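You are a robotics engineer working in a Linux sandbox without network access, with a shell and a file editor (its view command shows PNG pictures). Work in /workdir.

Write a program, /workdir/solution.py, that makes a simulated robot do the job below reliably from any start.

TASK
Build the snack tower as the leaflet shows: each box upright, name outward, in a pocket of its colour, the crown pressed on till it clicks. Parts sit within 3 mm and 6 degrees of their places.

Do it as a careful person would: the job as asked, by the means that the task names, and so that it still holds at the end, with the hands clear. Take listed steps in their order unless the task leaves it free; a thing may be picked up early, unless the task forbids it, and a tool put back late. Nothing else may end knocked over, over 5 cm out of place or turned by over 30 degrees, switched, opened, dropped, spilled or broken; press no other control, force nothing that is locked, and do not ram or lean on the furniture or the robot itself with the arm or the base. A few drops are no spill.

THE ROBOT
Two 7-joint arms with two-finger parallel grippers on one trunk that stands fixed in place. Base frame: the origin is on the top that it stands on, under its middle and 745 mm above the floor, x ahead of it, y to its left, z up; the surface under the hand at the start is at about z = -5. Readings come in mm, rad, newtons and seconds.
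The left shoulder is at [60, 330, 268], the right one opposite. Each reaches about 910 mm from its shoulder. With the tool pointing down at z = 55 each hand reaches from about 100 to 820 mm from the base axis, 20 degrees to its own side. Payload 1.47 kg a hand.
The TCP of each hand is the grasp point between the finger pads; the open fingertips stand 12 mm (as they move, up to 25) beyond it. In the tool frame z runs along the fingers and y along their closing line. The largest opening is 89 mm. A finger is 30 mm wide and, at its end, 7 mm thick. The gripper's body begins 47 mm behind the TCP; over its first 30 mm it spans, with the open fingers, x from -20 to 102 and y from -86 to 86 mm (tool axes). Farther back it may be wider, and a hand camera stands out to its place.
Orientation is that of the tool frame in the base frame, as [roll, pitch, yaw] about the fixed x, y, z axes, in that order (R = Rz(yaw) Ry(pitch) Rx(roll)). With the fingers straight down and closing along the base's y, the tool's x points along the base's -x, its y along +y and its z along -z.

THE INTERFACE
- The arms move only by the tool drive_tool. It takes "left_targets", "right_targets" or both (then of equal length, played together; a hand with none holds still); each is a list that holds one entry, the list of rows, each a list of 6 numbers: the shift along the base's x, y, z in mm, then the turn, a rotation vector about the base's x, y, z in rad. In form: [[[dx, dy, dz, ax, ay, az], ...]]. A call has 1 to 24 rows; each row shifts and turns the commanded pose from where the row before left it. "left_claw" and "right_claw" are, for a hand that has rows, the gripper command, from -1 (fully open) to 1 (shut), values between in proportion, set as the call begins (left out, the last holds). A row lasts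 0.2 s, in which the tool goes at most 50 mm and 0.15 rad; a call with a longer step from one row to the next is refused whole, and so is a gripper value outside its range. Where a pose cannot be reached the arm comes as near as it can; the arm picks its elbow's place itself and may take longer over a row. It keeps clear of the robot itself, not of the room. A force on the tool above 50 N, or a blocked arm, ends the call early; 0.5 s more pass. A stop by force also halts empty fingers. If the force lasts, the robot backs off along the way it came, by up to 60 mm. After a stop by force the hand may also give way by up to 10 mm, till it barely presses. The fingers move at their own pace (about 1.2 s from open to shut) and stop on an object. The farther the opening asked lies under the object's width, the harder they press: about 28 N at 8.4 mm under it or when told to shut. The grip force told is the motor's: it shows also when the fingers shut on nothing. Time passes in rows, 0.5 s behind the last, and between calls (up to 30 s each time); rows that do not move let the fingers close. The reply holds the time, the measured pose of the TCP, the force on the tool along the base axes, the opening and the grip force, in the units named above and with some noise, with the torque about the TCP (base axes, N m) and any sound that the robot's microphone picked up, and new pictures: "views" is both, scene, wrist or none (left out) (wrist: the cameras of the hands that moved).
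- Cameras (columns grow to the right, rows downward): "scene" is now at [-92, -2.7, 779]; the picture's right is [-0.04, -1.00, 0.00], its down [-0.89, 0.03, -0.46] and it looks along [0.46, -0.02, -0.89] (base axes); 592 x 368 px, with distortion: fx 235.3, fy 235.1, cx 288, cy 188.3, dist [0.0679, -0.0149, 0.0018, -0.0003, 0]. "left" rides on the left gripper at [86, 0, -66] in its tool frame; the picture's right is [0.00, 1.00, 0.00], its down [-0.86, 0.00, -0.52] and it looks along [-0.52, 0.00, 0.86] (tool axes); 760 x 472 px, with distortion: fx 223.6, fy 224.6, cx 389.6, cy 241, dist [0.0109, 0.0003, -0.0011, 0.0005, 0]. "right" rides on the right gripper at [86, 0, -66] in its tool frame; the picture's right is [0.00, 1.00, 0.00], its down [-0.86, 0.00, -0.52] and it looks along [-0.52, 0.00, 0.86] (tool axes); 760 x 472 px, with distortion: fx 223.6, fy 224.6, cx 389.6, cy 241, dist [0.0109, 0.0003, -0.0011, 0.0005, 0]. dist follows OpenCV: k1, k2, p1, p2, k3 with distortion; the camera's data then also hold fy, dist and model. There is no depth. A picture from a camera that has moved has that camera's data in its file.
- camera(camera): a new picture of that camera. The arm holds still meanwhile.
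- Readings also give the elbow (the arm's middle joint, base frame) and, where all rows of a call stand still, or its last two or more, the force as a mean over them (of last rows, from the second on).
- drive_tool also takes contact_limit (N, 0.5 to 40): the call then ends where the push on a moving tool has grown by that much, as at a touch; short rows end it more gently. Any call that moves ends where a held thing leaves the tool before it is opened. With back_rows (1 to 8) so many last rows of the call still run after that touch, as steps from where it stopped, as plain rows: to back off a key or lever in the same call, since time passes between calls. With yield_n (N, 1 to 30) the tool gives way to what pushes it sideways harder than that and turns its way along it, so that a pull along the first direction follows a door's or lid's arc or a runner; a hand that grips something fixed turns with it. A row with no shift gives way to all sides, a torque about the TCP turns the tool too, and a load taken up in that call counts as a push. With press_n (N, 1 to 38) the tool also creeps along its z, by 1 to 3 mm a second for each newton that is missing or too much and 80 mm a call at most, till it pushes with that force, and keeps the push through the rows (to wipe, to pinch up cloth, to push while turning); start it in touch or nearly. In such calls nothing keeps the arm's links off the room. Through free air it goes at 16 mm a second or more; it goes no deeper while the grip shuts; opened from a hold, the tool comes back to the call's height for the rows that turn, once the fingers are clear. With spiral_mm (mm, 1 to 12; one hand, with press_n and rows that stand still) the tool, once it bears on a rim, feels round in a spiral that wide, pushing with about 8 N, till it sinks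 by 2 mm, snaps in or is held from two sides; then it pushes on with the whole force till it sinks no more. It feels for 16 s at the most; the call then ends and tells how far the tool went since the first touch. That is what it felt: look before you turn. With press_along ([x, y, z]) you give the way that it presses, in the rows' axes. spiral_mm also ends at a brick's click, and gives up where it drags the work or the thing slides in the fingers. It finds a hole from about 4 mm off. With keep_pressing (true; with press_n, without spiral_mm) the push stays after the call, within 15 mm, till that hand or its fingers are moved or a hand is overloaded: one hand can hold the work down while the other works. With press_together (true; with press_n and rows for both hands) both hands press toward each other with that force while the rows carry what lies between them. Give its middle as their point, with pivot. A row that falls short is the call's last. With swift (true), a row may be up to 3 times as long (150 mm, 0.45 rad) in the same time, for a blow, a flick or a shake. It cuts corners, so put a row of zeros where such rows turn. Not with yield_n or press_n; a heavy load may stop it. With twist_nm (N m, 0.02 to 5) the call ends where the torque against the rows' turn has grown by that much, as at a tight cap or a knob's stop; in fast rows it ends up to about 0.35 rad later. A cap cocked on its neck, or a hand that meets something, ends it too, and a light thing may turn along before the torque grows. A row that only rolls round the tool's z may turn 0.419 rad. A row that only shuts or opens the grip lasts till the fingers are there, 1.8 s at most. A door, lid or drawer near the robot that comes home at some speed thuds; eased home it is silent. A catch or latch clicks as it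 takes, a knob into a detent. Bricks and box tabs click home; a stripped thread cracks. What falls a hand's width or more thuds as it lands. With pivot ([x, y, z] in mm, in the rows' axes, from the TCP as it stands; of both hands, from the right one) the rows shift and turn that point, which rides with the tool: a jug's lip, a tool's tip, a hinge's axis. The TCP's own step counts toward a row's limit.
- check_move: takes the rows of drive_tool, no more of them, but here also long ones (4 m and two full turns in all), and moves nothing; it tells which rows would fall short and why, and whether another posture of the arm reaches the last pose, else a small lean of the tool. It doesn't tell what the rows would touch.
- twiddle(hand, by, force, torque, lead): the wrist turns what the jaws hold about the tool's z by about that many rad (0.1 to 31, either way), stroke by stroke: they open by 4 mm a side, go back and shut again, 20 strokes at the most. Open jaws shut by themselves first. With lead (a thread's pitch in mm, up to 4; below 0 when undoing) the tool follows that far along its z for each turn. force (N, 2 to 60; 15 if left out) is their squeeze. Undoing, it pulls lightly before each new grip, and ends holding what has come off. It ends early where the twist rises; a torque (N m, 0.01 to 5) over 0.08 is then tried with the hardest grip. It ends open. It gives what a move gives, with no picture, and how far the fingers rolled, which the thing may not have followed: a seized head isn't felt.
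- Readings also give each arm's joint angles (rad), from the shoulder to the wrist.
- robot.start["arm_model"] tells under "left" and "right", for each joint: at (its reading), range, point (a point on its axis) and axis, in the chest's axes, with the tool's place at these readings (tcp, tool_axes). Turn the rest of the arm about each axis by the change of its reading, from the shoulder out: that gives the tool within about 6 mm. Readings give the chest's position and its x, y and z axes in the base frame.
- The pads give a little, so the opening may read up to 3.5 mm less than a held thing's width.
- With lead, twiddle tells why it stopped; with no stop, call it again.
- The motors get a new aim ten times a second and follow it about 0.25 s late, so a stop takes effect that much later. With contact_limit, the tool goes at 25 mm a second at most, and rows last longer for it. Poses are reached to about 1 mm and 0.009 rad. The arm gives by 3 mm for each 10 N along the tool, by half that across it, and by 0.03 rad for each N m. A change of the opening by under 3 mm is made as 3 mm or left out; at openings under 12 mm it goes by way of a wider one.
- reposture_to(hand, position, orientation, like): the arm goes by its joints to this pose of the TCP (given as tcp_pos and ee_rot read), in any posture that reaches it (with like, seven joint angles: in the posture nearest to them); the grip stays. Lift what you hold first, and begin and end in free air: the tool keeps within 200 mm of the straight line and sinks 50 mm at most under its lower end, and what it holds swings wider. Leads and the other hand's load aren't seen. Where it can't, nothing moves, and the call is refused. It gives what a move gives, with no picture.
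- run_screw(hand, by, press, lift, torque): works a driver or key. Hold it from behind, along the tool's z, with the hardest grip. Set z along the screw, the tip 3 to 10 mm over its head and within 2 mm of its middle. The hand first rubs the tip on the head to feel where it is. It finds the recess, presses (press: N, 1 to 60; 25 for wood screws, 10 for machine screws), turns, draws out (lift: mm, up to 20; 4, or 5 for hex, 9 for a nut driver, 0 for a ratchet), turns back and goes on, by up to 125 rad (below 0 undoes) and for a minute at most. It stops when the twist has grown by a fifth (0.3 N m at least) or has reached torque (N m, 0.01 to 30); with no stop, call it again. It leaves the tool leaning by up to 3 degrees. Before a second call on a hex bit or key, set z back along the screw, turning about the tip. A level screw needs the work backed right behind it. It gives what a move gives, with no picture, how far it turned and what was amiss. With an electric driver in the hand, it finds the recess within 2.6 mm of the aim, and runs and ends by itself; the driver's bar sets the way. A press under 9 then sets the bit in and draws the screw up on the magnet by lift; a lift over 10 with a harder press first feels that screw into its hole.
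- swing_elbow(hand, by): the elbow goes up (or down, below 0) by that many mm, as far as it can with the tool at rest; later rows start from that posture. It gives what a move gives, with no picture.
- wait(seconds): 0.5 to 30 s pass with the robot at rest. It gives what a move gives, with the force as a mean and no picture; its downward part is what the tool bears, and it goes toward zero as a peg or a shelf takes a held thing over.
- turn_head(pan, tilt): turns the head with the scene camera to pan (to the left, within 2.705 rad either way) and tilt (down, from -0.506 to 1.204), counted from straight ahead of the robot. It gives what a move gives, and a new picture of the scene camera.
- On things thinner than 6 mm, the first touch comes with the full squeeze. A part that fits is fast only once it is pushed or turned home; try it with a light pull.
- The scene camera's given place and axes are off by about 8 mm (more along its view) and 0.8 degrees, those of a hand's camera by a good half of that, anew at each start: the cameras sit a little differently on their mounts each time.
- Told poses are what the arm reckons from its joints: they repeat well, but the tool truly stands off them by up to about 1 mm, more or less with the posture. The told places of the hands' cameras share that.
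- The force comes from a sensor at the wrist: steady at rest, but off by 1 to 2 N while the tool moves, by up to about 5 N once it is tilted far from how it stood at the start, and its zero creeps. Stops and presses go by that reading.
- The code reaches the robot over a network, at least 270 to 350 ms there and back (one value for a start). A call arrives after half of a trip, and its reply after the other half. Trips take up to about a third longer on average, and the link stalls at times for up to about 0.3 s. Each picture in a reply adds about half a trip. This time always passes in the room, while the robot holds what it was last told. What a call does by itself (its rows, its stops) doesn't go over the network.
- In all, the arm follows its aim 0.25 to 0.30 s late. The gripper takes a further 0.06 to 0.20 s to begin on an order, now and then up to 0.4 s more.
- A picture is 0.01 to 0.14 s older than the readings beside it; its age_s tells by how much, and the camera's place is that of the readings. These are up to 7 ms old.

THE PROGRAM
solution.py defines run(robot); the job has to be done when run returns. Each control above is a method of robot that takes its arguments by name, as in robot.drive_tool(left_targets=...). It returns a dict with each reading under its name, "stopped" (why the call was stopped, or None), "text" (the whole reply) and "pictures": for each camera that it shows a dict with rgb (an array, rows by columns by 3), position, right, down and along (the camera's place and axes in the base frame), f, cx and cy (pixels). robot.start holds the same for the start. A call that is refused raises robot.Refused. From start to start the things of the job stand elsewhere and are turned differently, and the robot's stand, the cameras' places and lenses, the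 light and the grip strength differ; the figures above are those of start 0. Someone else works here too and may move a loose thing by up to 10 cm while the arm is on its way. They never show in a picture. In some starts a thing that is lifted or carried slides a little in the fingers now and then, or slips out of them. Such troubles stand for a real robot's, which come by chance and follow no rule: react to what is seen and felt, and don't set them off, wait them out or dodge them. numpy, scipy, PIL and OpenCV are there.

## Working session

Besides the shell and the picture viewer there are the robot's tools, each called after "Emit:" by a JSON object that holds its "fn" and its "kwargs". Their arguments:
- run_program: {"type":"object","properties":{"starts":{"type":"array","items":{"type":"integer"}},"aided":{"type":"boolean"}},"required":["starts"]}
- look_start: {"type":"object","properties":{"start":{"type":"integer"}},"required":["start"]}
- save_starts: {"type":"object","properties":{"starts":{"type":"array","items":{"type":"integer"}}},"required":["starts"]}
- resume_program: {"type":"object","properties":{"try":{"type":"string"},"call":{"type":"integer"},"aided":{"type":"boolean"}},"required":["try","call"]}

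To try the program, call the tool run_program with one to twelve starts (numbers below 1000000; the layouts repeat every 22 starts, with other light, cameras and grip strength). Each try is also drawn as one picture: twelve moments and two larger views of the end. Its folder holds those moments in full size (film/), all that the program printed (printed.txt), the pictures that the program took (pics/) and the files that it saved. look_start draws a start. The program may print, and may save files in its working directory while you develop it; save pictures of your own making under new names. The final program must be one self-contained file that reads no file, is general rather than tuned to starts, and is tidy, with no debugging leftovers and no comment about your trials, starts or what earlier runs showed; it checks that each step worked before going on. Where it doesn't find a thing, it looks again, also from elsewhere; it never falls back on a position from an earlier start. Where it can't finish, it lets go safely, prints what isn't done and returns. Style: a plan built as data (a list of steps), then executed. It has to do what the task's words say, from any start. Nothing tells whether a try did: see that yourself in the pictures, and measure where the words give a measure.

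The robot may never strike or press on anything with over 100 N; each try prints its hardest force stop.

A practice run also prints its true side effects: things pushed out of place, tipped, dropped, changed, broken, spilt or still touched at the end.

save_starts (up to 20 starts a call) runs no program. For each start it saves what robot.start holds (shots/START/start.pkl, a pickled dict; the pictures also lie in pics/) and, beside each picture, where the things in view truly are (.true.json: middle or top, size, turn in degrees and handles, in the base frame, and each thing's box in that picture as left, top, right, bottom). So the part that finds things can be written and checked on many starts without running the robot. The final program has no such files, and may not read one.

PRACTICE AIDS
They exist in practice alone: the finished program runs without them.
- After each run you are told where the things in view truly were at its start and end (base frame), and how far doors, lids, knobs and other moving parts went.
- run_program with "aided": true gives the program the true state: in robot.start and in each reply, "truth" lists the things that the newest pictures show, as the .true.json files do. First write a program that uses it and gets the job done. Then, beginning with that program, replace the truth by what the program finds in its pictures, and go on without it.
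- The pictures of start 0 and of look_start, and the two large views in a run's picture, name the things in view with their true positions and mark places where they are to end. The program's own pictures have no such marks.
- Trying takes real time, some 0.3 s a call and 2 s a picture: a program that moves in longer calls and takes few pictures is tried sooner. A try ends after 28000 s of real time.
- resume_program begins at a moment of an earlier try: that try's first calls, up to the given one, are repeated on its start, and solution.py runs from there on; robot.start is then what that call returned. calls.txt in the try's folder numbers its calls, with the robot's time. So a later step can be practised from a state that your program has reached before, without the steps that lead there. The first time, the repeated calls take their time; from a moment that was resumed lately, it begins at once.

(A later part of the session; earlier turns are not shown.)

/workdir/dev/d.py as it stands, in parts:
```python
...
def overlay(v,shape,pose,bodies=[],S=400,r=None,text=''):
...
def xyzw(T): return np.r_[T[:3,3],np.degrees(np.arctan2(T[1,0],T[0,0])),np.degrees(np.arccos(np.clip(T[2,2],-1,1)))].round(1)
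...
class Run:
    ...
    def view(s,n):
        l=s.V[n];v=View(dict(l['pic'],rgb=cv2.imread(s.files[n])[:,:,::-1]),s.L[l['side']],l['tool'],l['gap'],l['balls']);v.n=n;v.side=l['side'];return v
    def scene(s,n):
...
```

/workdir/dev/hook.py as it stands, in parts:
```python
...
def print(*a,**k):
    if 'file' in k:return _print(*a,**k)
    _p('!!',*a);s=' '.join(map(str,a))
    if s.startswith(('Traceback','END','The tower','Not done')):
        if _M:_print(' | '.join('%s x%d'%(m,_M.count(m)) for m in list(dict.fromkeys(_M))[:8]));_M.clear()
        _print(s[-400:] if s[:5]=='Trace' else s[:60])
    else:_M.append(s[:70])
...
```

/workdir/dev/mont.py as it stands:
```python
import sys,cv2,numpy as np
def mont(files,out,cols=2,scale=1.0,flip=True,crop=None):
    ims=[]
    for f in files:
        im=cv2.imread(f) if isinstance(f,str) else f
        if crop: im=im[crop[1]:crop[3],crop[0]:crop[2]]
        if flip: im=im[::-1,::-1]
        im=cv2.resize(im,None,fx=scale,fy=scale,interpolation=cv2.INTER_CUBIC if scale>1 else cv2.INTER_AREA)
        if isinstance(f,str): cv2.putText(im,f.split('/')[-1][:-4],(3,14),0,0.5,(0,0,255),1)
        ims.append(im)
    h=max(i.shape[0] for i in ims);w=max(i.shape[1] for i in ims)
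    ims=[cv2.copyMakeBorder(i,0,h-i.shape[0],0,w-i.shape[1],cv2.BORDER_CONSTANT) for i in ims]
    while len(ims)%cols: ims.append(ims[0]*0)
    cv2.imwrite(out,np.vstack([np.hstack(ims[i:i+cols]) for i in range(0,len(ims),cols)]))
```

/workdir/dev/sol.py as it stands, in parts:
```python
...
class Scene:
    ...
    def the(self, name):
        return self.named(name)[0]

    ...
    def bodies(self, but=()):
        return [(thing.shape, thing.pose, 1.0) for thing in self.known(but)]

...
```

Emit:
{"fn": "run_program", "kwargs": {"starts": [26,51,42,32,37,22,23,25,28,34,41,40], "aided": true}}

```text
start 26: the program ran to its end; ended at 1268 s after 569 calls; force stops 0; side effects: none; picture: runs/028_start26/film.png
truly, at the start (base frame, mm): tower base middle [304.0, -349.0, 14.0], turned -92.0 degrees; tower drum middle [480.0, -218.0, 46.0], turned -1.0 degrees; upper tier middle [541.0, -512.0, 39.0], turned -84.0 degrees; wafer snack box middle [464.0, -374.0, 36.0], turned 6.0 degrees; cracker snack box middle [117.0, -107.0, 36.0], turned 71.0 degrees; wafer snack box middle [483.0, -37.0, 36.0], turned 9.0 degrees; cracker snack box middle [181.0, -156.0, 36.0], turned 0.0 degrees; wafer snack box middle [519.0, -340.0, 36.0], turned 111.0 degrees; cracker snack box middle [126.0, -215.0, 36.0], turned 65.0 degrees; wafer snack box middle [68.0, -58.0, 36.0], turned 109.0 degrees; cracker snack box middle [251.0, -224.0, 36.0], turned -171.0 degrees; coconut snack box middle [445.0, -136.0, 29.0], turned -69.0 degrees; coconut snack box middle [34.0, -236.0, 29.0], turned 40.0 degrees; coconut snack box middle [386.0, -221.0, 29.0], turned -16.0 degrees; coconut snack box middle [323.0, -18.0, 29.0], turned -147.0 degrees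; large ribbon hoop middle [281.0, -554.0, 17.0], turned -94.0 degrees
truly, at the end (base frame, mm): tower base middle [302.0, -353.0, 14.0], turned -92.0 degrees; tower drum middle [302.0, -353.0, 60.0], turned -92.0 degrees; upper tier middle [302.0, -352.0, 132.0], turned 88.0 degrees; wafer snack box middle [370.0, -355.0, 50.0], turned 88.0 degrees; cracker snack box middle [349.0, -402.0, 50.0], turned 43.0 degrees; wafer snack box middle [304.0, -285.0, 50.0], turned 179.0 degrees; cracker snack box middle [256.0, -303.0, 50.0], turned -136.0 degrees; wafer snack box middle [300.0, -421.0, 50.0], turned -2.0 degrees; cracker snack box middle [253.0, -399.0, 50.0], turned -47.0 degrees; wafer snack box middle [235.0, -351.0, 50.0], turned -92.0 degrees; cracker snack box middle [351.0, -306.0, 50.0], turned 133.0 degrees; coconut snack box middle [265.0, -351.0, 127.0], turned -92.0 degrees; coconut snack box middle [304.0, -316.0, 127.0], turned 178.0 degrees; coconut snack box middle [302.0, -390.0, 127.0], turned -2.0 degrees; coconut snack box middle [339.0, -353.0, 127.0], turned 88.0 degrees; large ribbon hoop middle [303.0, -359.0, 47.0], turned -1.0 degrees
fit purple box: right hand would fall short: row 3, 4 (row 3: the arm  x1 | fit small hoop: the small hoop stands otherwise than it did x1
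The tower is built.
END real 1400 cpu 141 sim 1268 calls 569 pics 149

start 51: the program ran to its end; ended at 1812 s after 675 calls; force stops 0; side effects: none; picture: runs/028_start51/film.png
truly, at the start (base frame, mm): tower base middle [225.0, -392.0, 15.0], turned -102.0 degrees; tower drum middle [404.0, -271.0, 47.0], turned -134.0 degrees; upper tier middle [387.0, -548.0, 41.0], turned -108.0 degrees; wafer snack box middle [41.0, -250.0, 37.0], turned -172.0 degrees; cracker snack box middle [497.0, -58.0, 37.0], turned 51.0 degrees; wafer snack box middle [440.0, -161.0, 37.0], turned -116.0 degrees; cracker snack box middle [403.0, -355.0, 37.0], turned 83.0 degrees; wafer snack box middle [402.0, -437.0, 37.0], turned 43.0 degrees; cracker snack box middle [505.0, -125.0, 37.0], turned 86.0 degrees; wafer snack box middle [254.0, -74.0, 37.0], turned 170.0 degrees; cracker snack box middle [124.0, -235.0, 37.0], turned -60.0 degrees; coconut snack box middle [306.0, -270.0, 31.0], turned 173.0 degrees; coconut snack box middle [234.0, -228.0, 31.0], turned -103.0 degrees; coconut snack box middle [270.0, -126.0, 31.0], turned -131.0 degrees; coconut snack box middle [172.0, -102.0, 31.0], turned 82.0 degrees; small ribbon hoop middle [348.0, -720.0, 14.0], turned -74.0 degrees
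truly, at the end (base frame, mm): tower base middle [266.0, -407.0, 15.0], turned -102.0 degrees; tower drum middle [266.0, -407.0, 61.0], turned -12.0 degrees; upper tier middle [266.0, -407.0, 134.0], turned 168.0 degrees; wafer snack box middle [200.0, -394.0, 51.0], turned -102.0 degrees; cracker snack box middle [323.0, -371.0, 51.0], turned 123.0 degrees; wafer snack box middle [281.0, -340.0, 51.0], turned 168.0 degrees; cracker snack box middle [304.0, -465.0, 51.0], turned 33.0 degrees; wafer snack box middle [333.0, -421.0, 51.0], turned 78.0 degrees; cracker snack box middle [210.0, -444.0, 51.0], turned -57.0 degrees; wafer snack box middle [252.0, -474.0, 51.0], turned -12.0 degrees; cracker snack box middle [230.0, -351.0, 51.0], turned -147.0 degrees; coconut snack box middle [259.0, -443.0, 129.0], turned -12.0 degrees; coconut snack box middle [231.0, -398.0, 129.0], turned -102.0 degrees; coconut snack box middle [302.0, -414.0, 129.0], turned 78.0 degrees; coconut snack box middle [274.0, -371.0, 129.0], turned 168.0 degrees; large ribbon hoop middle [264.0, -413.0, 49.0], turned -12.0 degrees
inspect base: a yellow box is out of its seat x2 | fit crown: the crown slipped out of the hand x1 | fit crown: no hand can get at the part x19
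Not done: fit crown, press crown, fit topper, centre topper,
END real 1974 cpu 450 sim 1812 calls 673 pics 194

start 42: the program ran to its end; ended at 1237 s after 553 calls; force stops 0; side effects: none; picture: runs/028_start42/film.png
truly, at the start (base frame, mm): tower base middle [285.0, 70.0, 8.0], turned -78.0 degrees; tower drum middle [445.0, 207.0, 41.0], turned -144.0 degrees; upper tier middle [494.0, -120.0, 34.0], turned -78.0 degrees; wafer snack box middle [120.0, -22.0, 30.0], turned 59.0 degrees; cracker snack box middle [182.0, 259.0, 30.0], turned -35.0 degrees; wafer snack box middle [200.0, 319.0, 30.0], turned 9.0 degrees; cracker snack box middle [-10.0, 227.0, 30.0], turned -164.0 degrees; wafer snack box middle [439.0, 8.0, 30.0], turned -179.0 degrees; cracker snack box middle [469.0, 113.0, 30.0], turned -72.0 degrees; wafer snack box middle [91.0, 54.0, 30.0], turned 4.0 degrees; cracker snack box middle [337.0, 273.0, 30.0], turned -91.0 degrees; coconut snack box middle [41.0, 188.0, 24.0], turned 143.0 degrees; coconut snack box middle [156.0, 187.0, 24.0], turned 17.0 degrees; coconut snack box middle [432.0, 61.0, 24.0], turned 117.0 degrees; large ribbon hoop middle [236.0, -186.0, 12.0], turned -16.0 degrees; small ribbon hoop middle [538.0, -258.0, 7.0], turned -74.0 degrees
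truly, at the end (base frame, mm): tower base middle [285.0, 70.0, 8.0], turned -78.0 degrees; tower drum middle [286.0, 70.0, 55.0], turned 102.0 degrees; upper tier middle [286.0, 69.0, 127.0], turned 102.0 degrees; wafer snack box middle [300.0, 4.0, 44.0], turned 12.0 degrees; cracker snack box middle [322.0, 127.0, 44.0], turned 147.0 degrees; wafer snack box middle [271.0, 136.0, 44.0], turned -168.0 degrees; cracker snack box middle [228.0, 106.0, 44.0], turned -123.0 degrees; wafer snack box middle [218.0, 56.0, 44.0], turned -78.0 degrees; cracker snack box middle [343.0, 32.0, 44.0], turned 57.0 degrees; wafer snack box middle [351.0, 85.0, 44.0], turned 102.0 degrees; cracker snack box middle [250.0, 13.0, 44.0], turned -33.0 degrees; coconut snack box middle [279.0, 105.0, 122.0], turned -168.0 degrees; coconut snack box middle [294.0, 34.0, 122.0], turned 12.0 degrees; coconut snack box middle [251.0, 61.0, 122.0], turned -78.0 degrees; coconut snack box middle [322.0, 77.0, 122.0], turned 102.0 degrees; large ribbon hoop middle [281.0, 68.0, 42.0], turned -78.0 degrees
The tower is built.
END real 1372 cpu 126 sim 1236 calls 551 pics 145

start 32: the program ran to its end; ended at 1205 s after 584 calls; force stops 0; side effects: none; picture: runs/028_start32/film.png
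truly, at the start (base frame, mm): tower base middle [232.0, -294.0, 9.0], turned -106.0 degrees; tower drum middle [429.0, -232.0, 41.0], turned -109.0 degrees; upper tier middle [313.0, -536.0, 35.0], turned 75.0 degrees; wafer snack box middle [297.0, -76.0, 31.0], turned 11.0 degrees; cracker snack box middle [238.0, -116.0, 31.0], turned -164.0 degrees; wafer snack box middle [10.0, -236.0, 31.0], turned 85.0 degrees; cracker snack box middle [293.0, -172.0, 31.0], turned -127.0 degrees; wafer snack box middle [156.0, -25.0, 31.0], turned 177.0 degrees; cracker snack box middle [145.0, -91.0, 31.0], turned 50.0 degrees; wafer snack box middle [281.0, 14.0, 31.0], turned 10.0 degrees; cracker snack box middle [409.0, -310.0, 31.0], turned 109.0 degrees; coconut snack box middle [135.0, 64.0, 25.0], turned -131.0 degrees; coconut snack box middle [56.0, -168.0, 25.0], turned -9.0 degrees; coconut snack box middle [353.0, -181.0, 25.0], turned -160.0 degrees; coconut snack box middle [440.0, -130.0, 25.0], turned -44.0 degrees; large ribbon hoop middle [98.0, -497.0, 13.0], turned -104.0 degrees
truly, at the end (base frame, mm): tower base middle [275.0, -297.0, 9.0], turned -106.0 degrees; tower drum middle [275.0, -297.0, 55.0], turned 74.0 degrees; upper tier middle [276.0, -297.0, 128.0], turned -107.0 degrees; wafer snack box middle [340.0, -315.0, 45.0], turned 74.0 degrees; cracker snack box middle [335.0, -264.0, 45.0], turned 119.0 degrees; wafer snack box middle [256.0, -362.0, 45.0], turned -16.0 degrees; cracker snack box middle [215.0, -330.0, 45.0], turned -61.0 degrees; wafer snack box middle [209.0, -279.0, 45.0], turned -106.0 degrees; cracker snack box middle [242.0, -238.0, 45.0], turned -151.0 degrees; wafer snack box middle [294.0, -232.0, 45.0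], turned 164.0 degrees; cracker snack box middle [309.0, -357.0, 45.0], turned 29.0 degrees; coconut snack box middle [266.0, -333.0, 123.0], turned -17.0 degrees; coconut snack box middle [311.0, -307.0, 123.0], turned 73.0 degrees; coconut snack box middle [286.0, -262.0, 123.0], turned 163.0 degrees; coconut snack box middle [241.0, -286.0, 123.0], turned -107.0 degrees; large ribbon hoop middle [274.0, -304.0, 43.0], turned -16.0 degrees
fit purple box: the purple box slipped out of the hand x1 | fit purple box: left hand would fall short: row 6 (row 6: the arm woul x1
The tower is built.
END real 1335 cpu 104 sim 1204 calls 579 pics 150

start 37: the program ran to its end; ended at 1406 s after 635 calls; force stops 0; side effects: none; picture: runs/028_start37/film.png
truly, at the start (base frame, mm): tower base middle [329.0, -87.0, 8.0], turned -78.0 degrees; tower drum middle [498.0, 59.0, 41.0], turned -72.0 degrees; upper tier middle [520.0, -247.0, 34.0], turned -84.0 degrees; wafer snack box middle [401.0, -221.0, 30.0], turned 163.0 degrees; cracker snack box middle [426.0, 288.0, 30.0], turned 119.0 degrees; wafer snack box middle [309.0, 87.0, 30.0], turned 122.0 degrees; cracker snack box middle [267.0, 181.0, 30.0], turned 68.0 degrees; wafer snack box middle [522.0, -20.0, 30.0], turned 7.0 degrees; cracker snack box middle [76.0, 182.0, 30.0], turned -15.0 degrees; wafer snack box middle [474.0, -95.0, 30.0], turned -171.0 degrees; cracker snack box middle [545.0, -94.0, 30.0], turned 54.0 degrees; coconut snack box middle [315.0, 224.0, 24.0], turned -62.0 degrees; coconut snack box middle [129.0, 40.0, 24.0], turned 135.0 degrees; coconut snack box middle [388.0, 152.0, 24.0], turned -134.0 degrees; coconut snack box middle [397.0, 66.0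, 24.0], turned 157.0 degrees; large ribbon hoop middle [230.0, -329.0, 12.0], turned 94.0 degrees
truly, at the end (base frame, mm): tower base middle [329.0, -87.0, 8.0], turned -78.0 degrees; tower drum middle [329.0, -87.0, 55.0], turned -78.0 degrees; upper tier middle [329.0, -87.0, 127.0], turned 11.0 degrees; wafer snack box middle [315.0, -20.0, 44.0], turned -168.0 degrees; cracker snack box middle [366.0, -29.0, 44.0], turned 147.0 degrees; wafer snack box middle [343.0, -153.0, 44.0], turned 12.0 degrees; cracker snack box middle [385.0, -124.0, 44.0], turned 56.0 degrees; wafer snack box middle [395.0, -72.0, 44.0], turned 102.0 degrees; cracker snack box middle [292.0, -144.0, 44.0], turned -33.0 degrees; wafer snack box middle [262.0, -100.0, 44.0], turned -78.0 degrees; cracker snack box middle [271.0, -50.0, 44.0], turned -123.0 degrees; coconut snack box middle [323.0, -51.0, 122.0], turned -169.0 degrees; coconut snack box middle [366.0, -79.0, 122.0], turned 102.0 degrees; coconut snack box middle [293.0, -94.0, 122.0], turned -79.0 degrees; coconut snack box middle [337.0, -123.0, 122.0], turned 11.0 degrees; large ribbon hoop middle [324.0, -88.0, 42.0], turned -78.0 degrees
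fit green box: the green box slipped out of the hand x1 | fit tier: a part is no longer where it was x1 | fit crown: the crown slipped out of the hand x1
The tower is built.
END real 1514 cpu 128 sim 1406 calls 635 pics 164

start 22: the program ran to its end; ended at 1365 s after 642 calls; force stops 0; side effects: none; picture: runs/028_start22/film.png
truly, at the start (base frame, mm): tower base middle [293.0, 7.0, 7.0], turned -77.0 degrees; tower drum middle [428.0, 194.0, 40.0], turned 77.0 degrees; upper tier middle [506.0, -118.0, 33.0], turned -77.0 degrees; wafer snack box middle [213.0, 163.0, 29.0], turned -170.0 degrees; cracker snack box middle [269.0, 173.0, 29.0], turned 111.0 degrees; wafer snack box middle [126.0, 27.0, 29.0], turned -55.0 degrees; cracker snack box middle [169.0, 228.0, 29.0], turned 25.0 degrees; wafer snack box middle [179.0, 298.0, 29.0], turned -112.0 degrees; cracker snack box middle [370.0, 402.0, 29.0], turned 99.0 degrees; wafer snack box middle [459.0, 1.0, 29.0], turned -64.0 degrees; cracker snack box middle [110.0, 81.0, 29.0], turned 32.0 degrees; coconut snack box middle [69.0, 198.0, 23.0], turned -138.0 degrees; coconut snack box middle [253.0, 347.0, 23.0], turned -79.0 degrees; coconut snack box middle [424.0, 342.0, 23.0], turned -135.0 degrees; coconut snack box middle [256.0, 233.0, 23.0], turned 179.0 degrees; large ribbon hoop middle [336.0, -205.0, 11.0], turned -77.0 degrees
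truly, at the end (base frame, mm): tower base middle [293.0, 7.0, 7.0], turned -77.0 degrees; tower drum middle [294.0, 7.0, 54.0], turned 13.0 degrees; upper tier middle [294.0, 7.0, 126.0], turned -167.0 degrees; wafer snack box middle [309.0, -59.0, 43.0], turned 13.0 degrees; cracker snack box middle [352.0, -29.0, 43.0], turned 58.0 degrees; wafer snack box middle [359.0, 23.0, 43.0], turned 103.0 degrees; cracker snack box middle [235.0, 43.0, 43.0], turned -122.0 degrees; wafer snack box middle [279.0, 73.0, 43.0], turned -167.0 degrees; cracker snack box middle [258.0, -51.0, 43.0], turned -31.0 degrees; wafer snack box middle [227.0, -8.0, 43.0], turned -77.0 degrees; cracker snack box middle [330.0, 65.0, 43.0], turned 148.0 degrees; coconut snack box middle [303.0, -29.0, 121.0], turned 13.0 degrees; coconut snack box middle [286.0, 43.0, 121.0], turned -167.0 degrees; coconut snack box middle [330.0, 15.0, 121.0], turned 103.0 degrees; coconut snack box middle [259.0, -2.0, 121.0], turned -77.0 degrees; large ribbon hoop middle [289.0, 6.0, 41.0], turned -78.0 degrees
fit green box: the green box slipped out of the hand x1 | fit purple box: right hand would fall short: row 6 (row 6: the arm wou x1 | fit topper: the topper slipped out of the hand x1
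The tower is built.
END real 1476 cpu 108 sim 1364 calls 639 pics 167

start 23: the program ran to its end; ended at 1078 s after 512 calls; force stops 0; side effects: none; picture: runs/028_start23/film.png
truly, at the start (base frame, mm): tower base middle [321.0, -371.0, 7.0], turned -89.0 degrees; tower drum middle [500.0, 43.0, 39.0], turned 19.0 degrees; upper tier middle [507.0, -568.0, 32.0], turned -83.0 degrees; wafer snack box middle [374.0, -224.0, 29.0], turned 47.0 degrees; cracker snack box middle [283.0, -79.0, 29.0], turned 32.0 degrees; wafer snack box middle [333.0, -146.0, 29.0], turned 179.0 degrees; cracker snack box middle [312.0, -201.0, 29.0], turned -24.0 degrees; wafer snack box middle [485.0, -248.0, 29.0], turned -102.0 degrees; cracker snack box middle [193.0, -134.0, 29.0], turned -124.0 degrees; wafer snack box middle [551.0, -365.0, 29.0], turned 1.0 degrees; cracker snack box middle [500.0, -33.0, 29.0], turned 175.0 degrees; coconut snack box middle [270.0, -19.0, 22.0], turned 118.0 degrees; coconut snack box middle [225.0, -241.0, 22.0], turned -22.0 degrees; coconut snack box middle [457.0, -184.0, 22.0], turned 46.0 degrees; coconut snack box middle [368.0, -91.0, 22.0], turned -135.0 degrees; large ribbon hoop middle [157.0, -613.0, 10.0], turned 109.0 degrees
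truly, at the end (base frame, mm): tower base middle [321.0, -371.0, 7.0], turned -89.0 degrees; tower drum middle [321.0, -371.0, 53.0], turned -89.0 degrees; upper tier middle [321.0, -371.0, 125.0], turned 180.0 degrees; wafer snack box middle [320.0, -302.0, 43.0], turned -180.0 degrees; cracker snack box middle [369.0, -322.0, 43.0], turned 136.0 degrees; wafer snack box middle [322.0, -439.0, 43.0], turned 0.0 degrees; cracker snack box middle [273.0, -323.0, 43.0], turned -134.0 degrees; wafer snack box middle [389.0, -370.0, 43.0], turned 90.0 degrees; cracker snack box middle [274.0, -419.0, 43.0], turned -45.0 degrees; wafer snack box middle [253.0, -371.0, 43.0], turned -90.0 degrees; cracker snack box middle [369.0, -419.0, 43.0], turned 45.0 degrees; coconut snack box middle [358.0, -372.0, 120.0], turned 90.0 degrees; coconut snack box middle [285.0, -371.0, 120.0], turned -90.0 degrees; coconut snack box middle [321.0, -408.0, 120.0], turned 0.0 degrees; coconut snack box middle [322.0, -334.0, 120.0], turned 179.0 degrees; large ribbon hoop middle [322.0, -365.0, 40.0], turned -180.0 degrees
The tower is built.
END real 1169 cpu 87 sim 1078 calls 512 pics 140

start 25: the program ran to its end; ended at 1692 s after 751 calls; force stops 0; side effects: none; picture: runs/028_start25/film.png
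truly, at the start (base frame, mm): tower base middle [273.0, -114.0, 8.0], turned -100.0 degrees; tower drum middle [448.0, -119.0, 40.0], turned -143.0 degrees; upper tier middle [486.0, -310.0, 34.0], turned -90.0 degrees; wafer snack box middle [346.0, 82.0, 30.0], turned -92.0 degrees; cracker snack box middle [236.0, 95.0, 30.0], turned 113.0 degrees; wafer snack box middle [277.0, 162.0, 30.0], turned -61.0 degrees; cracker snack box middle [492.0, 213.0, 30.0], turned 101.0 degrees; wafer snack box middle [345.0, 169.0, 30.0], turned -45.0 degrees; cracker snack box middle [294.0, 34.0, 30.0], turned -31.0 degrees; wafer snack box middle [411.0, -194.0, 30.0], turned -90.0 degrees; cracker snack box middle [479.0, -5.0, 30.0], turned 58.0 degrees; coconut snack box middle [315.0, 263.0, 24.0], turned -154.0 degrees; coconut snack box middle [179.0, 131.0, 24.0], turned 164.0 degrees; coconut snack box middle [242.0, 263.0, 24.0], turned 30.0 degrees; coconut snack box middle [431.0, 197.0, 24.0], turned -99.0 degrees; large ribbon hoop middle [260.0, -328.0, 12.0], turned -93.0 degrees
truly, at the end (base frame, mm): tower base middle [273.0, -114.0, 8.0], turned -100.0 degrees; tower drum middle [272.0, -114.0, 54.0], turned -10.0 degrees; upper tier middle [394.0, -306.0, 42.0], turned 58.0 degrees; wafer snack box middle [284.0, -47.0, 44.0], turned 170.0 degrees; cracker snack box middle [234.0, -59.0, 44.0], turned -145.0 degrees; wafer snack box middle [340.0, -126.0, 44.0], turned 80.0 degrees; cracker snack box middle [217.0, -153.0, 44.0], turned -55.0 degrees; wafer snack box middle [206.0, -102.0, 44.0], turned -100.0 degrees; cracker snack box middle [312.0, -169.0, 44.0], turned 35.0 degrees; wafer snack box middle [261.0, -181.0, 44.0], turned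 -10.0 degrees; cracker snack box middle [329.0, -74.0, 44.0], turned 125.0 degrees; coconut snack box middle [473.0, -363.0, 3.0], turned -84.0 degrees; coconut snack box middle [394.0, -402.0, 2.0], turned 90.0 degrees; coconut snack box middle [366.0, -308.0, 23.0], turned 54.0 degrees; coconut snack box middle [408.0, -281.0, 24.0], turned 10.0 degrees; large ribbon hoop middle [267.0, -113.0, 42.0], turned -100.0 degrees
fit topper: the topper did not stay where it was put x1 | fit topper: no hand can get at the part x14 | fit topper: the hand met something beside the topper x3 | fit topper: a part is no longer where it was x2
Not done: fit topper, centre topper, inspect crown
END real 1720 cpu 173 sim 1692 calls 751 pics 217

start 28: the program ran to its end; ended at 1160 s after 539 calls; force stops 0; side effects: none; picture: runs/028_start28/film.png
truly, at the start (base frame, mm): tower base middle [326.0, -225.0, 10.0], turned -85.0 degrees; tower drum middle [426.0, -63.0, 42.0], turned 81.0 degrees; upper tier middle [383.0, -398.0, 35.0], turned -175.0 degrees; wafer snack box middle [189.0, -174.0, 32.0], turned 164.0 degrees; cracker snack box middle [474.0, 122.0, 32.0], turned 84.0 degrees; wafer snack box middle [181.0, -232.0, 32.0], turned 16.0 degrees; cracker snack box middle [490.0, -300.0, 32.0], turned 59.0 degrees; wafer snack box middle [113.0, -175.0, 32.0], turned 45.0 degrees; cracker snack box middle [342.0, -73.0, 32.0], turned 26.0 degrees; wafer snack box middle [250.0, -49.0, 32.0], turned 36.0 degrees; cracker snack box middle [472.0, -217.0, 32.0], turned 27.0 degrees; coconut snack box middle [110.0, -16.0, 25.0], turned 167.0 degrees; coconut snack box middle [206.0, 72.0, 25.0], turned 48.0 degrees; coconut snack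 box middle [367.0, 118.0, 25.0], turned -179.0 degrees; coconut snack box middle [333.0, 2.0, 25.0], turned -134.0 degrees; large ribbon hoop middle [212.0, -446.0, 13.0], turned 3.0 degrees
truly, at the end (base frame, mm): tower base middle [326.0, -225.0, 10.0], turned -85.0 degrees; tower drum middle [326.0, -224.0, 56.0], turned -175.0 degrees; upper tier middle [327.0, -224.0, 128.0], turned -176.0 degrees; wafer snack box middle [258.0, -231.0, 46.0], turned -85.0 degrees; cracker snack box middle [274.0, -181.0, 46.0], turned -130.0 degrees; wafer snack box middle [321.0, -156.0, 46.0], turned -175.0 degrees; cracker snack box middle [378.0, -268.0, 46.0], turned 50.0 degrees; wafer snack box middle [393.0, -219.0, 46.0], turned 95.0 degrees; cracker snack box middle [282.0, -277.0, 46.0], turned -40.0 degrees; wafer snack box middle [331.0, -293.0, 46.0], turned 5.0 degrees; cracker snack box middle [370.0, -173.0, 46.0], turned 139.0 degrees; coconut snack box middle [324.0, -187.0, 123.0], turned -176.0 degrees; coconut snack box middle [330.0, -261.0, 123.0], turned 4.0 degrees; coconut snack box middle [290.0, -227.0, 123.0], turned -86.0 degrees; coconut snack box middle [364.0, -221.0, 123.0], turned 94.0 degrees; large ribbon hoop middle [320.0, -226.0, 43.0], turned -85.0 degrees
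The tower is built.
END real 1301 cpu 106 sim 1159 calls 539 pics 145

start 34: the program ran to its end; ended at 2976 s after 1119 calls; force stops 0; side effects: none; picture: runs/028_start34/film.png
truly, at the start (base frame, mm): tower base middle [296.0, -307.0, 11.0], turned -87.0 degrees; tower drum middle [484.0, -147.0, 44.0], turned -22.0 degrees; upper tier middle [506.0, -460.0, 37.0], turned -88.0 degrees; wafer snack box middle [458.0, -337.0, 33.0], turned -178.0 degrees; cracker snack box middle [168.0, -172.0, 33.0], turned -2.0 degrees; wafer snack box middle [146.0, -245.0, 33.0], turned 11.0 degrees; cracker snack box middle [432.0, 102.0, 33.0], turned 173.0 degrees; wafer snack box middle [256.0, -56.0, 33.0], turned -13.0 degrees; cracker snack box middle [513.0, -288.0, 33.0], turned -115.0 degrees; wafer snack box middle [357.0, -62.0, 33.0], turned 99.0 degrees; cracker snack box middle [95.0, -36.0, 33.0], turned -138.0 degrees; coconut snack box middle [291.0, 22.0, 27.0], turned -146.0 degrees; coconut snack box middle [95.0, -198.0, 27.0], turned 116.0 degrees; coconut snack box middle [360.0, -133.0, 27.0], turned 104.0 degrees; coconut snack box middle [301.0, -130.0, 27.0], turned 177.0 degrees; large ribbon hoop middle [286.0, -516.0, 15.0], turned 87.0 degrees
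truly, at the end (base frame, mm): tower base middle [301.0, -314.0, 11.0], turned -86.0 degrees; tower drum middle [301.0, -314.0, 58.0], turned -86.0 degrees; upper tier middle [301.0, -314.0, 130.0], turned 5.0 degrees; wafer snack box middle [233.0, -319.0, 47.0], turned -86.0 degrees; cracker snack box middle [250.0, -269.0, 47.0], turned -131.0 degrees; wafer snack box middle [296.0, -246.0, 47.0], turned -176.0 degrees; cracker snack box middle [346.0, -263.0, 47.0], turned 139.0 degrees; wafer snack box middle [305.0, -382.0, 47.0], turned 4.0 degrees; cracker snack box middle [351.0, -359.0, 47.0], turned 49.0 degrees; wafer snack box middle [369.0, -310.0, 47.0], turned 94.0 degrees; cracker snack box middle [256.0, -365.0, 47.0], turned -41.0 degrees; coconut snack box middle [298.0, -277.0, 125.0], turned -175.0 degrees; coconut snack box middle [265.0, -318.0, 125.0], turned -85.0 degrees; coconut snack box middle [338.0, -311.0, 125.0], turned 95.0 degrees; coconut snack box middle [305.0, -351.0, 125.0], turned 5.0 degrees; large ribbon hoop middle [301.0, -308.0, 45.0], turned -176.0 degrees
fit drum: a part is no longer where it was x1 | fit drum: the base is no longer where it was x1 | fit drum: the drum does not go down x3 | fit drum: the drum did not stay where it was put x1 | fit drum: no hand can get at the part x2 | fit tier: the tier slipped out of the hand x1 | fit small hoop: the small hoop stands otherwise than it did x1
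The tower is built.
END real 3017 cpu 253 sim 2975 calls 1119 pics 285

start 41: the program ran to its end; ended at 1152 s after 552 calls; force stops 0; side effects: none; picture: runs/028_start41/film.png
truly, at the start (base frame, mm): tower base middle [335.0, -1.0, 9.0], turned -82.0 degrees; tower drum middle [504.0, 128.0, 42.0], turned 3.0 degrees; upper tier middle [522.0, -189.0, 35.0], turned -87.0 degrees; wafer snack box middle [136.0, 71.0, 31.0], turned 82.0 degrees; cracker snack box middle [381.0, 166.0, 31.0], turned -104.0 degrees; wafer snack box middle [225.0, 225.0, 31.0], turned -100.0 degrees; cracker snack box middle [85.0, 148.0, 31.0], turned 20.0 degrees; wafer snack box middle [410.0, 295.0, 31.0], turned 171.0 degrees; cracker snack box middle [169.0, -48.0, 31.0], turned -78.0 degrees; wafer snack box middle [257.0, 144.0, 31.0], turned 137.0 degrees; cracker snack box middle [305.0, 319.0, 31.0], turned -3.0 degrees; coconut snack box middle [237.0, 301.0, 25.0], turned 106.0 degrees; coconut snack box middle [426.0, 366.0, 25.0], turned 131.0 degrees; coconut snack box middle [524.0, 22.0, 25.0], turned -127.0 degrees; coconut snack box middle [279.0, 219.0, 25.0], turned 54.0 degrees; large ribbon hoop middle [304.0, -245.0, 13.0], turned -86.0 degrees
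truly, at the end (base frame, mm): tower base middle [335.0, -1.0, 9.0], turned -82.0 degrees; tower drum middle [336.0, -1.0, 56.0], turned -172.0 degrees; upper tier middle [336.0, -1.0, 128.0], turned 9.0 degrees; wafer snack box middle [403.0, 8.0, 45.0], turned 98.0 degrees; cracker snack box middle [390.0, -42.0, 45.0], turned 53.0 degrees; wafer snack box middle [325.0, 66.0, 45.0], turned -172.0 degrees; cracker snack box middle [376.0, 53.0, 45.0], turned 143.0 degrees; wafer snack box middle [345.0, -69.0, 45.0], turned 8.0 degrees; cracker snack box middle [294.0, -56.0, 45.0], turned -37.0 degrees; wafer snack box middle [268.0, -11.0, 45.0], turned -82.0 degrees; cracker snack box middle [281.0, 40.0, 45.0], turned -128.0 degrees; coconut snack box middle [330.0, 35.0, 123.0], turned -171.0 degrees; coconut snack box middle [342.0, -37.0, 123.0], turned 9.0 degrees; coconut snack box middle [372.0, 4.0, 123.0], turned 99.0 degrees; coconut snack box middle [300.0, -7.0, 123.0], turned -81.0 degrees; large ribbon hoop middle [330.0, -2.0, 43.0], turned -82.0 degrees
The tower is built.
END real 1243 cpu 88 sim 1151 calls 552 pics 144

start 40: the program ran to its end; ended at 1271 s after 591 calls; force stops 0; side effects: none; picture: runs/028_start40/film.png
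truly, at the start (base frame, mm): tower base middle [242.0, -159.0, 9.0], turned -105.0 degrees; tower drum middle [453.0, -59.0, 42.0], turned 99.0 degrees; upper tier middle [423.0, -369.0, 35.0], turned -102.0 degrees; wafer snack box middle [255.0, 166.0, 31.0], turned -128.0 degrees; cracker snack box middle [365.0, 211.0, 31.0], turned -149.0 degrees; wafer snack box middle [293.0, 12.0, 31.0], turned 157.0 degrees; cracker snack box middle [478.0, 201.0, 31.0], turned 97.0 degrees; wafer snack box middle [396.0, 66.0, 31.0], turned 64.0 degrees; cracker snack box middle [473.0, -132.0, 31.0], turned 172.0 degrees; wafer snack box middle [109.0, 19.0, 31.0], turned -173.0 degrees; cracker snack box middle [353.0, 115.0, 31.0], turned 100.0 degrees; coconut snack box middle [211.0, 35.0, 25.0], turned 115.0 degrees; coconut snack box middle [239.0, 111.0, 25.0], turned 172.0 degrees; coconut snack box middle [492.0, 114.0, 25.0], turned -4.0 degrees; coconut snack box middle [170.0, -14.0, 25.0], turned -12.0 degrees; large ribbon hoop middle [239.0, -375.0, 13.0], turned -99.0 degrees
truly, at the end (base frame, mm): tower base middle [242.0, -159.0, 9.0], turned -105.0 degrees; tower drum middle [242.0, -159.0, 56.0], turned 165.0 degrees; upper tier middle [242.0, -159.0, 128.0], turned -17.0 degrees; wafer snack box middle [260.0, -94.0, 45.0], turned 165.0 degrees; cracker snack box middle [208.0, -100.0, 45.0], turned -149.0 degrees; wafer snack box middle [224.0, -224.0, 45.0], turned -15.0 degrees; cracker snack box middle [276.0, -218.0, 45.0], turned 29.0 degrees; wafer snack box middle [308.0, -177.0, 45.0], turned 75.0 degrees; cracker snack box middle [184.0, -193.0, 45.0], turned -60.0 degrees; wafer snack box middle [176.0, -141.0, 45.0], turned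 -105.0 degrees; cracker snack box middle [301.0, -125.0, 45.0], turned 120.0 degrees; coconut snack box middle [232.0, -195.0, 123.0], turned -17.0 degrees; coconut snack box middle [278.0, -170.0, 123.0], turned 73.0 degrees; coconut snack box middle [253.0, -125.0, 123.0], turned 163.0 degrees; coconut snack box middle [207.0, -149.0, 123.0], turned -107.0 degrees; large ribbon hoop middle [238.0, -157.0, 43.0], turned -105.0 degrees
fit drum: a part is no longer where it was x1
The tower is built.
END real 1372 cpu 103 sim 1271 calls 591 pics 156
```

```bash
cd /workdir; awk '/STEP.*press crown/{f=1} f' runs/028_start25/trace.txt | cut -c1-200 | head -60
```

```text
STEP call 503 t1066 press crown
   track tier [137] OK m1.34 q0.83 s0.84 w4985 n610 [-1.   0.6 -0.8  0.  -0.   0. ] off [ 0.7  1.6 -0.5  0.1 -0.1  1.4]
   track tier [138] OK m1.36 q0.84 s0.86 w6923 n570 [-0.3 -0.4 -0.4  0.  -0.   0.1] off [ 1.   1.3 -0.   0.1 -0.1  1.3]
   feel (5,) True [ 0.3 -0.3  4.7  0.4 -0.1  0.1] [-0.8  0.7  0.9]
   call 526 drive_tool None snap
STEP call 527 t1104 fit topper
MOVE call 527 t1104 topper left 0 c0 w5 g0 lean 2/0 [475.1  98.7   5.2] [ 273.2 -113.6  171.7]
   track topper [139] OK m1.36 q0.35 s1.15 w60 n29 [ 0.  -0.7 -0.   0.5 -0.4  0.2]
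   track topper [140] OK m1.25 q0.05 s1.22 w142 n27 [-0.  -0.  -0.   0.4 -0.   0. ]
   feel (5,) False [-0.1  0.2 -0.4  0.  -0.1  0.3] [-0.3  0.5 -0.3]
   held gap 5.2 F 26.4 [-0.1  0.  -0.3  0.   0.   0. ]
   track topper [141] OK m1.48 q0.34 s1.28 w111 n40 [-1.2 -0.2  0.4  0.1 -0.8 -0.1]
   track crown [141] OK m1.73 q1.03 s1.11 w749 n55 [0.1 0.3 0.  0.  0.  0. ] off [-0.7 -0.   0.8 -0.  -0.  -0.1]
   feel (5,) False [-0.5 -0.4  0.8  0.1 -0.3 -0. ] [-0.2  0.3 -0.5]
   track topper [142] OK m1.16 q-0.13 s1.24 w108 n42 [-0.2  0.1 -0.1 -0.1  0.3  0. ]
   track crown [142] OK m1.79 q1.07 s1.14 w1010 n47 [-0.4 -0.2 -0.   0.   0.   0. ] off [-0.3 -0.2  0.8 -0.  -0.  -0.1]
   feel (1.2, 3) False [-0.3 -0.7  0.4 -0.   0.1 -0. ] [ 0.   0.7 -0.6]
   feel (2, 4) True [-0.1 -0.8  3.2 -0.   0.1 -0. ] [0.1 0.9 0.2]
   track crown [143] OK m1.63 q1.05 s1.00 w651 n38 [ 0.2  0.5 -0.2  0.   0.   0. ] off [-0.5  0.3  1.  -0.  -0.  -0.1]
   track topper [143] LOST m0.72 q-0.44 s0.99 w100 n42 [-0.2 -0.2 -0.  -2.5  0.5 -0.3]
!! fit topper: the topper did not stay where it was put
   track holder [144, 145, 146] OK m1.62 q1.13 s0.94 w1586 n228 [-0.9  1.1  2.1  0.  -0.   0.2]
!! fit topper: no hand can get at the part
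   track holder [155, 156, 157] OK m0.00 q0.00 s0.00 w0 n7 [0. 0. 0. 0. 0. 0.]
!! fit topper: no hand can get at the part
   track holder [158, 159, 160] OK m0.00 q0.00 s0.00 w0 n0 [0. 0. 0. 0. 0. 0.]
!! fit topper: no hand can get at the part
   track holder [161, 162, 163] OK m0.00 q0.00 s0.00 w0 n0 [0. 0. 0. 0. 0. 0.]
!! fit topper: no hand can get at the part
   track holder [164, 165, 166] OK m0.00 q0.00 s0.00 w0 n8 [0. 0. 0. 0. 0. 0.]
!! fit topper: no hand can get at the part
   track holder [167, 168, 169] OK m0.00 q0.00 s0.00 w0 n0 [0. 0. 0. 0. 0. 0.]
!! fit topper: no hand can get at the part
   track holder [170, 171, 172] OK m0.00 q0.00 s0.00 w0 n0 [0. 0. 0. 0. 0. 0.]
!! fit topper: no hand can get at the part
   track holder [173, 174, 175] OK m0.00 q0.00 s0.00 w0 n0 [0. 0. 0. 0. 0. 0.]
!! fit topper: no hand can get at the part
   track holder [176, 177] OK m0.00 q0.00 s0.00 w0 n0 [0. 0. 0. 0. 0. 0.]
!! fit topper: no hand can get at the part
   track holder [178, 179, 180] OK m1.67 q1.11 s1.00 w225 n102 [ 3.7  0.2 -0.9 -0.  -0.   0.2]
!! fit topper: no hand can get at the part
   track holder [181, 182, 183] OK m0.00 q0.00 s0.00 w0 n0 [0. 0. 0. 0. 0. 0.]
!! fit topper: no hand can get at the part
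   track holder [184, 185, 186] OK m1.28 q0.65 s0.89 w21 n36 [ 0.   2.5  1.9 -0.   0.  -1. ]
!! fit topper: no hand can get at the part
   track holder [187, 188, 189] OK m0.00 q0.00 s0.00 w0 n0 [0. 0. 0. 0. 0. 0.]
!! fit topper: no hand can get at the part
   track holder [190, 191, 192] OK m1.39 q0.76 s0.93 w31 n40 [-0.1  0.6 -0.4  0.  -0.   2.2]
MOVE call 676 t1505 topper left RELAY c31 w4 g10 lean 26/30 [ 414.9 -356.4   -0.8] [ 506.9 -123.1   -4.5]
   track topper [201] OK m1.83 q1.21 s1.10 w1647 n84 [ 0.1  1.3 -0.1  0.   2.2 -0.3]
   track topper [202] OK m1.71 q1.14 s1.02 w1974 n91 [ 0.3 -0.1  0.1 -0.3  0.5  0.1]
   feel (5,) True [-0.2 -0.4 29.6  0.8  0.   0.1] [-1.  -0.1  0. ]
!! fit topper: the hand met something beside the topper
MOVE call 688 t1541 topper right RELAY c28 w4 g10 lean 4/0 [ 414.1 -357.4   -0.5] [ 464.  -226.6   -4.5]
   track topper [203] OK m1.78 q1.18 s1.07 w2015 n99 [ 0.5  0.1 -0.  -0.9 -0.9  0.2]
   track topper [204] OK m1.75 q1.13 s1.07 w1957 n97 [ 0.4  1.2  0.  -1.8 -1.  -0.5]
   feel (5,) True [-0.   0.3 19.5  0.2 -0.8 -0.2] [0.3 0.4 0.3]
!! fit topper: the hand met something beside the topper
MOVE call 700 t1568 topper right RELAY c31 w4 g10 lean 7/0 [ 413.6 -358.8   -0.5] [ 464.  -226.6   -4.5]
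   track topper [205] OK m1.57 q1.04 s0.95 w1225 n96 [ 0.7  0.9  0.   0.4 -0.3  0.2]
```

```bash
cd /workdir && cat dev/d.py | head -120
```

```text
import pickle,time,sys
from sol import *
from mont import mont
np.set_printoptions(suppress=True,precision=2,linewidth=170)
def toolof(r,s): return frame(r[s+'_tcp_pos'],Rotation.from_euler('xyz',r[s+'_ee_rot']).as_matrix())
def views_of(log,lenses):
    V=[]
    for l in log:
        s=l.get('side','left')
        if s+'_tcp_pos' in l.get('reply',{}): t,g=toolof(l['reply'],s),l['reply'][s+'_finger_gap']
        elif 'pos' in l: t,g=frame(l['pos'],Rotation.from_euler('xyz',l['rot']).as_matrix()),l.get('gap',89)
        else: t,g=frame(l['pic']['position'],np.array([l['pic'][k] for k in ('right','down','along')]).T)@inverse(frame((86.7,.2,-65.8),np.array([[0,1,0],[-.857,0,-.515],[-.515,0,.857]]).T)),89
        balls=TRUNK_BALLS
        if s+'_tcp_pos' in l.get('reply',{}):
            for a in SIDES:
                T,b=arm_at(a,np.array(l['reply'][a+'_joint angles']));balls=np.r_[balls,b[:8]] if a==s else np.r_[balls,b,carried_balls(T,hand_balls(89)[-14:])]
        v=View(l['pic'],lenses[s],t,g,balls);v.side=s;V.append(v)
    return V
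def truepose(t):
    T=frame([*t['centre'][:2],t['foot_top_z'][0]],turn(2,t['yaw']*DEG))
    return T@frame((0,6.2,0)) if 'hoop' in t['name'] else T
def overlay(v,shape,pose,bodies=[],S=400,r=None,text=''):
    e=EdgeSearch(v,shape,pose,2,bodies)
    uv=v.project(carried(pose,shape.edges[:,:3]))[0].clip(0,v.size);ctr=(uv.max(0)+uv.min(0))/2;r=r or (uv.max(0)-uv.min(0)).max()/2+10;k=S/(2*r)
    M=np.array([[-k,0,S/2+k*ctr[0]],[0,-k,S/2+k*ctr[1]]])
    im=cv2.warpAffine(v.rgb[:,:,::-1].copy(),M,(S,S),flags=cv2.INTER_CUBIC)
    if e.count:
        pl,w=e.nearest(np.zeros(e.count),.8)
        for q,ww in zip(e.pixels@M[:,:2].T+M[:,2],w): cv2.circle(im,(int(round(q[0])),int(round(q[1]))),1,(255,255,0) if ww>.4 else (0,0,255),-1)
    cv2.putText(im,text,(3,14),0,.5,(0,0,255),1)
    return im
def xyzw(T): return np.r_[T[:3,3],np.degrees(np.arctan2(T[1,0],T[0,0])),np.degrees(np.arccos(np.clip(T[2,2],-1,1)))].round(1)
def lens0():
    L={'left':Lens(),'right':Lens()};c=pickle.load(open('c0.pkl','rb'))[2];L['left'].shift(np.r_[c[:3],c[3:]/100]);return L
def ortho(v,o,ex,ey,w,h,k,step=10):
    U,W=np.meshgrid((np.arange(int(w*k))-w*k/2)/k,(h*k-np.arange(int(h*k)))/k)
    P=np.array(o)+U[...,None]*np.array(ex)+W[...,None]*np.array(ey)
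    im=cv2.remap(v.rgb[:,:,::-1].copy(),v.project(P)[0].astype(np.float32),None,cv2.INTER_CUBIC);ov=im.copy()
    if step:
        for z in range(0,int(h),step): cv2.line(ov,(0,int((h-z)*k)),(im.shape[1],int((h-z)*k)),(255,255,0),1)
        for x in range(-int(w/2)//step*step,int(w/2)+1,step): cv2.line(ov,(int((x+w/2)*k),0),(int((x+w/2)*k),im.shape[0]),(255,255,0) if x else (0,0,255),1)
    return cv2.addWeighted(im,.65,ov,.35,0)
PAL=np.array([(0,0,0),(200,200,200),(255,128,0),(0,255,255),(0,160,0),(255,150,180),(160,0,120),(150,150,255),(120,0,255),(0,100,180),(255,255,255)],np.uint8)
def load(n):
    log=pickle.load(open(f'surv/{n}.pkl','rb'));L={'left':Lens(),'right':Lens()};V=views_of(log,L);E,P,names=pickle.load(open('cal.pkl','rb'))[n]
    for s in L:L[s].shift(E[s]);L[s].balance([v for v in V if v.side==s])
    return log,L,V,P,names
NM={'tower base':'base','tower drum':'drum','upper tier':'tier','wafer snack box':'yellow box','cracker snack box':'green box','coconut snack box':'purple box','large ribbon hoop':'large hoop','small ribbon hoop':'small hoop'}
def mapof(sc,k=.42,text=''):
    im=np.full((int(1100*k),int(1800*k),3),255,np.uint8);px=lambda P:np.c_[(1000-P[:,1])*k,(900-P[:,0])*k].astype(int)
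    C=sc.clutter.data;C=C[np.argsort(C[:,2])];col=cv2.applyColorMap((C[:,2]/450*255).clip(0,255).astype(np.uint8)[:,None],cv2.COLORMAP_JET)[:,0]
    for p,c in zip(px(C),col):cv2.circle(im,tuple(map(int,p)),1,tuple(map(int,c)),-1)
    for p in px(TRUNK.data[::5]):cv2.circle(im,tuple(map(int,p)),0,(0,0,0),-1)
    for t in sc.known():
        for p,c in zip(px(carried(t.pose,t.shape.patches[:,:3])),t.shape.patches[:,6].astype(int)):
            if c<10:cv2.circle(im,tuple(map(int,p)),0,tuple(int(x*.85) for x in PAL[c]),-1)
    cv2.putText(im,text,(5,25),0,.8,(0,0,0),2);im[-1]=0;im[:,-1]=0
    return im

def scene_of(n):
    sc=Scene();sc.table,P,C=pickle.load(open(f'surv/things{n}.pkl','rb'));sc.clutter=cKDTree(C)
    for t,p in zip(sc.things,P):sc.move(t,p)
    [sc.fence_in(t) for t in sc.known()];sc.map_table();return sc
import glob
class Run:
    def __init__(s,name):
        s.dir=glob.glob(f'/workdir/runs/{name}')[0];s.log=pickle.load(open(s.dir+'/log.pkl','rb'));s.V=s.log['views']
        s.files=sorted([f for f in glob.glob(s.dir+'/pics/*.png') if not f.split('/')[-1].startswith('000')],key=lambda f:int(f.split('/')[-1].split('_')[0]))
        s.L={a:Lens() for a in SIDES}
        for a in SIDES:e=s.log['end']['arms'][a];s.L[a].shift(e['error']);s.L[a].white=e['white']
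    def view(s,n):
        l=s.V[n];v=View(dict(l['pic'],rgb=cv2.imread(s.files[n])[:,:,::-1]),s.L[l['side']],l['tool'],l['gap'],l['balls']);v.n=n;v.side=l['side'];return v
    def scene(s,n):
        st=s.log['end'] if n is None else s.V[n]['state'];sc=Scene();sc.table=st['table'];sc.clutter=cKDTree(s.log['clutter']);sc.table_spots=s.log['spots']
        for t,d in zip(sc.things,st['things']):
            for k,x in d.items():
                if k=='parent':t.parent=None if x is None else sc.things[x]
                elif k=='seat':t.seat=x and Seat(PLAN[x[0]],x[1])
                elif k not in('kind','shape'):setattr(t,k,x)
        for t,d in zip(sc.things,s.log['states'][sorted(s.log['states'])[1]]['things']):
            if d['pose'] is not None:u=copy(t);u.pose=d['pose'];sc.fence_in(u)
        return sc
    def show(s,n,k=0,S=380,**kw):
        sc=s.scene(n);i,a,b=s.V[n]['tracked'][k];t=sc.things[i]
        return overlay(s.view(n),t.shape,b,sc.bodies([t]),S,text=f'{n} {t.name}',**kw)
def scene_at(R,call):
    R.V.append(dict(state=R.log['states'][call]));sc=R.scene(len(R.V)-1);R.V.pop();return sc
```

```bash
cd /workdir/dev && export OMP_NUM_THREADS=1 && cat > t60.py <<'E'
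from d import *
R=Run('028_start25');sc=R.scene(143);t=sc.the('topper');P=R.V[143]['tracked'][1][2]
ims=[]
for n in (142,143,144,145,146,147,148,149,150,151,152,153):
    v=R.view(n);ims.append(overlay(v,t.shape,P,sc.bodies([t]),260,r=110 if n<147 else 90,text=f'{n} {v.side}'))
    print(n,v.side,xyzw(v.tool),R.V[n]['state']['call'])
mont(ims,'/tmp/a.png',cols=6,flip=False)
E
python t60.py; sed -n 538,556p ../runs/028_start25/calls.txt | cut -c1-220
```

```text
142 left [ 272.4 -113.7  279.    80.   179. ] 541
143 left [ 272.7 -112.7  369.    80.   179.5] 547
144 right [ 356.7 -106.5  198.     5.   179.8] 553
145 right [225.7 -45.7 198.5 125.2 179.9] 555
146 right [ 238.6 -189.8  198.5 -114.7  179.9] 558
147 left [400.2 329.9 320.2  25.1 179.7] 564
148 left [330.  129.9 320.1  65.  179.9] 566
149 left [429.8  40.  319.9 135.1 179.9] 568
150 left [ 400.2  200.2  320.2 -130.   179.8] 570
151 right [ 270.3 -609.9  320.2   -5.   179.7] 574
152 right [ 449.6 -329.7  320.5   25.1  180. ] 576
153 right [ 330.2 -129.5  320.1  -15.   179.9] 578
538 1121.3 s check_move
539 1122.4 s drive_tool
540 1127.3 s drive_tool
541 1128.4 s drive_tool
542 1129.7 s drive_tool
543 1132.6 s drive_tool
544 1135.5 s drive_tool
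545 1137.0 s drive_tool
546 1139.1 s drive_tool
547 1140.2 s drive_tool
548 1142.7 s reposture_to
549 1146.5 s reposture_to
550 1149.5 s reposture_to
551 1152.2 s reposture_to
552 1154.1 s drive_tool
553 1155.2 s drive_tool
554 1158.3 s reposture_to
555 1159.4 s drive_tool
556 1162.9 s reposture_to
```

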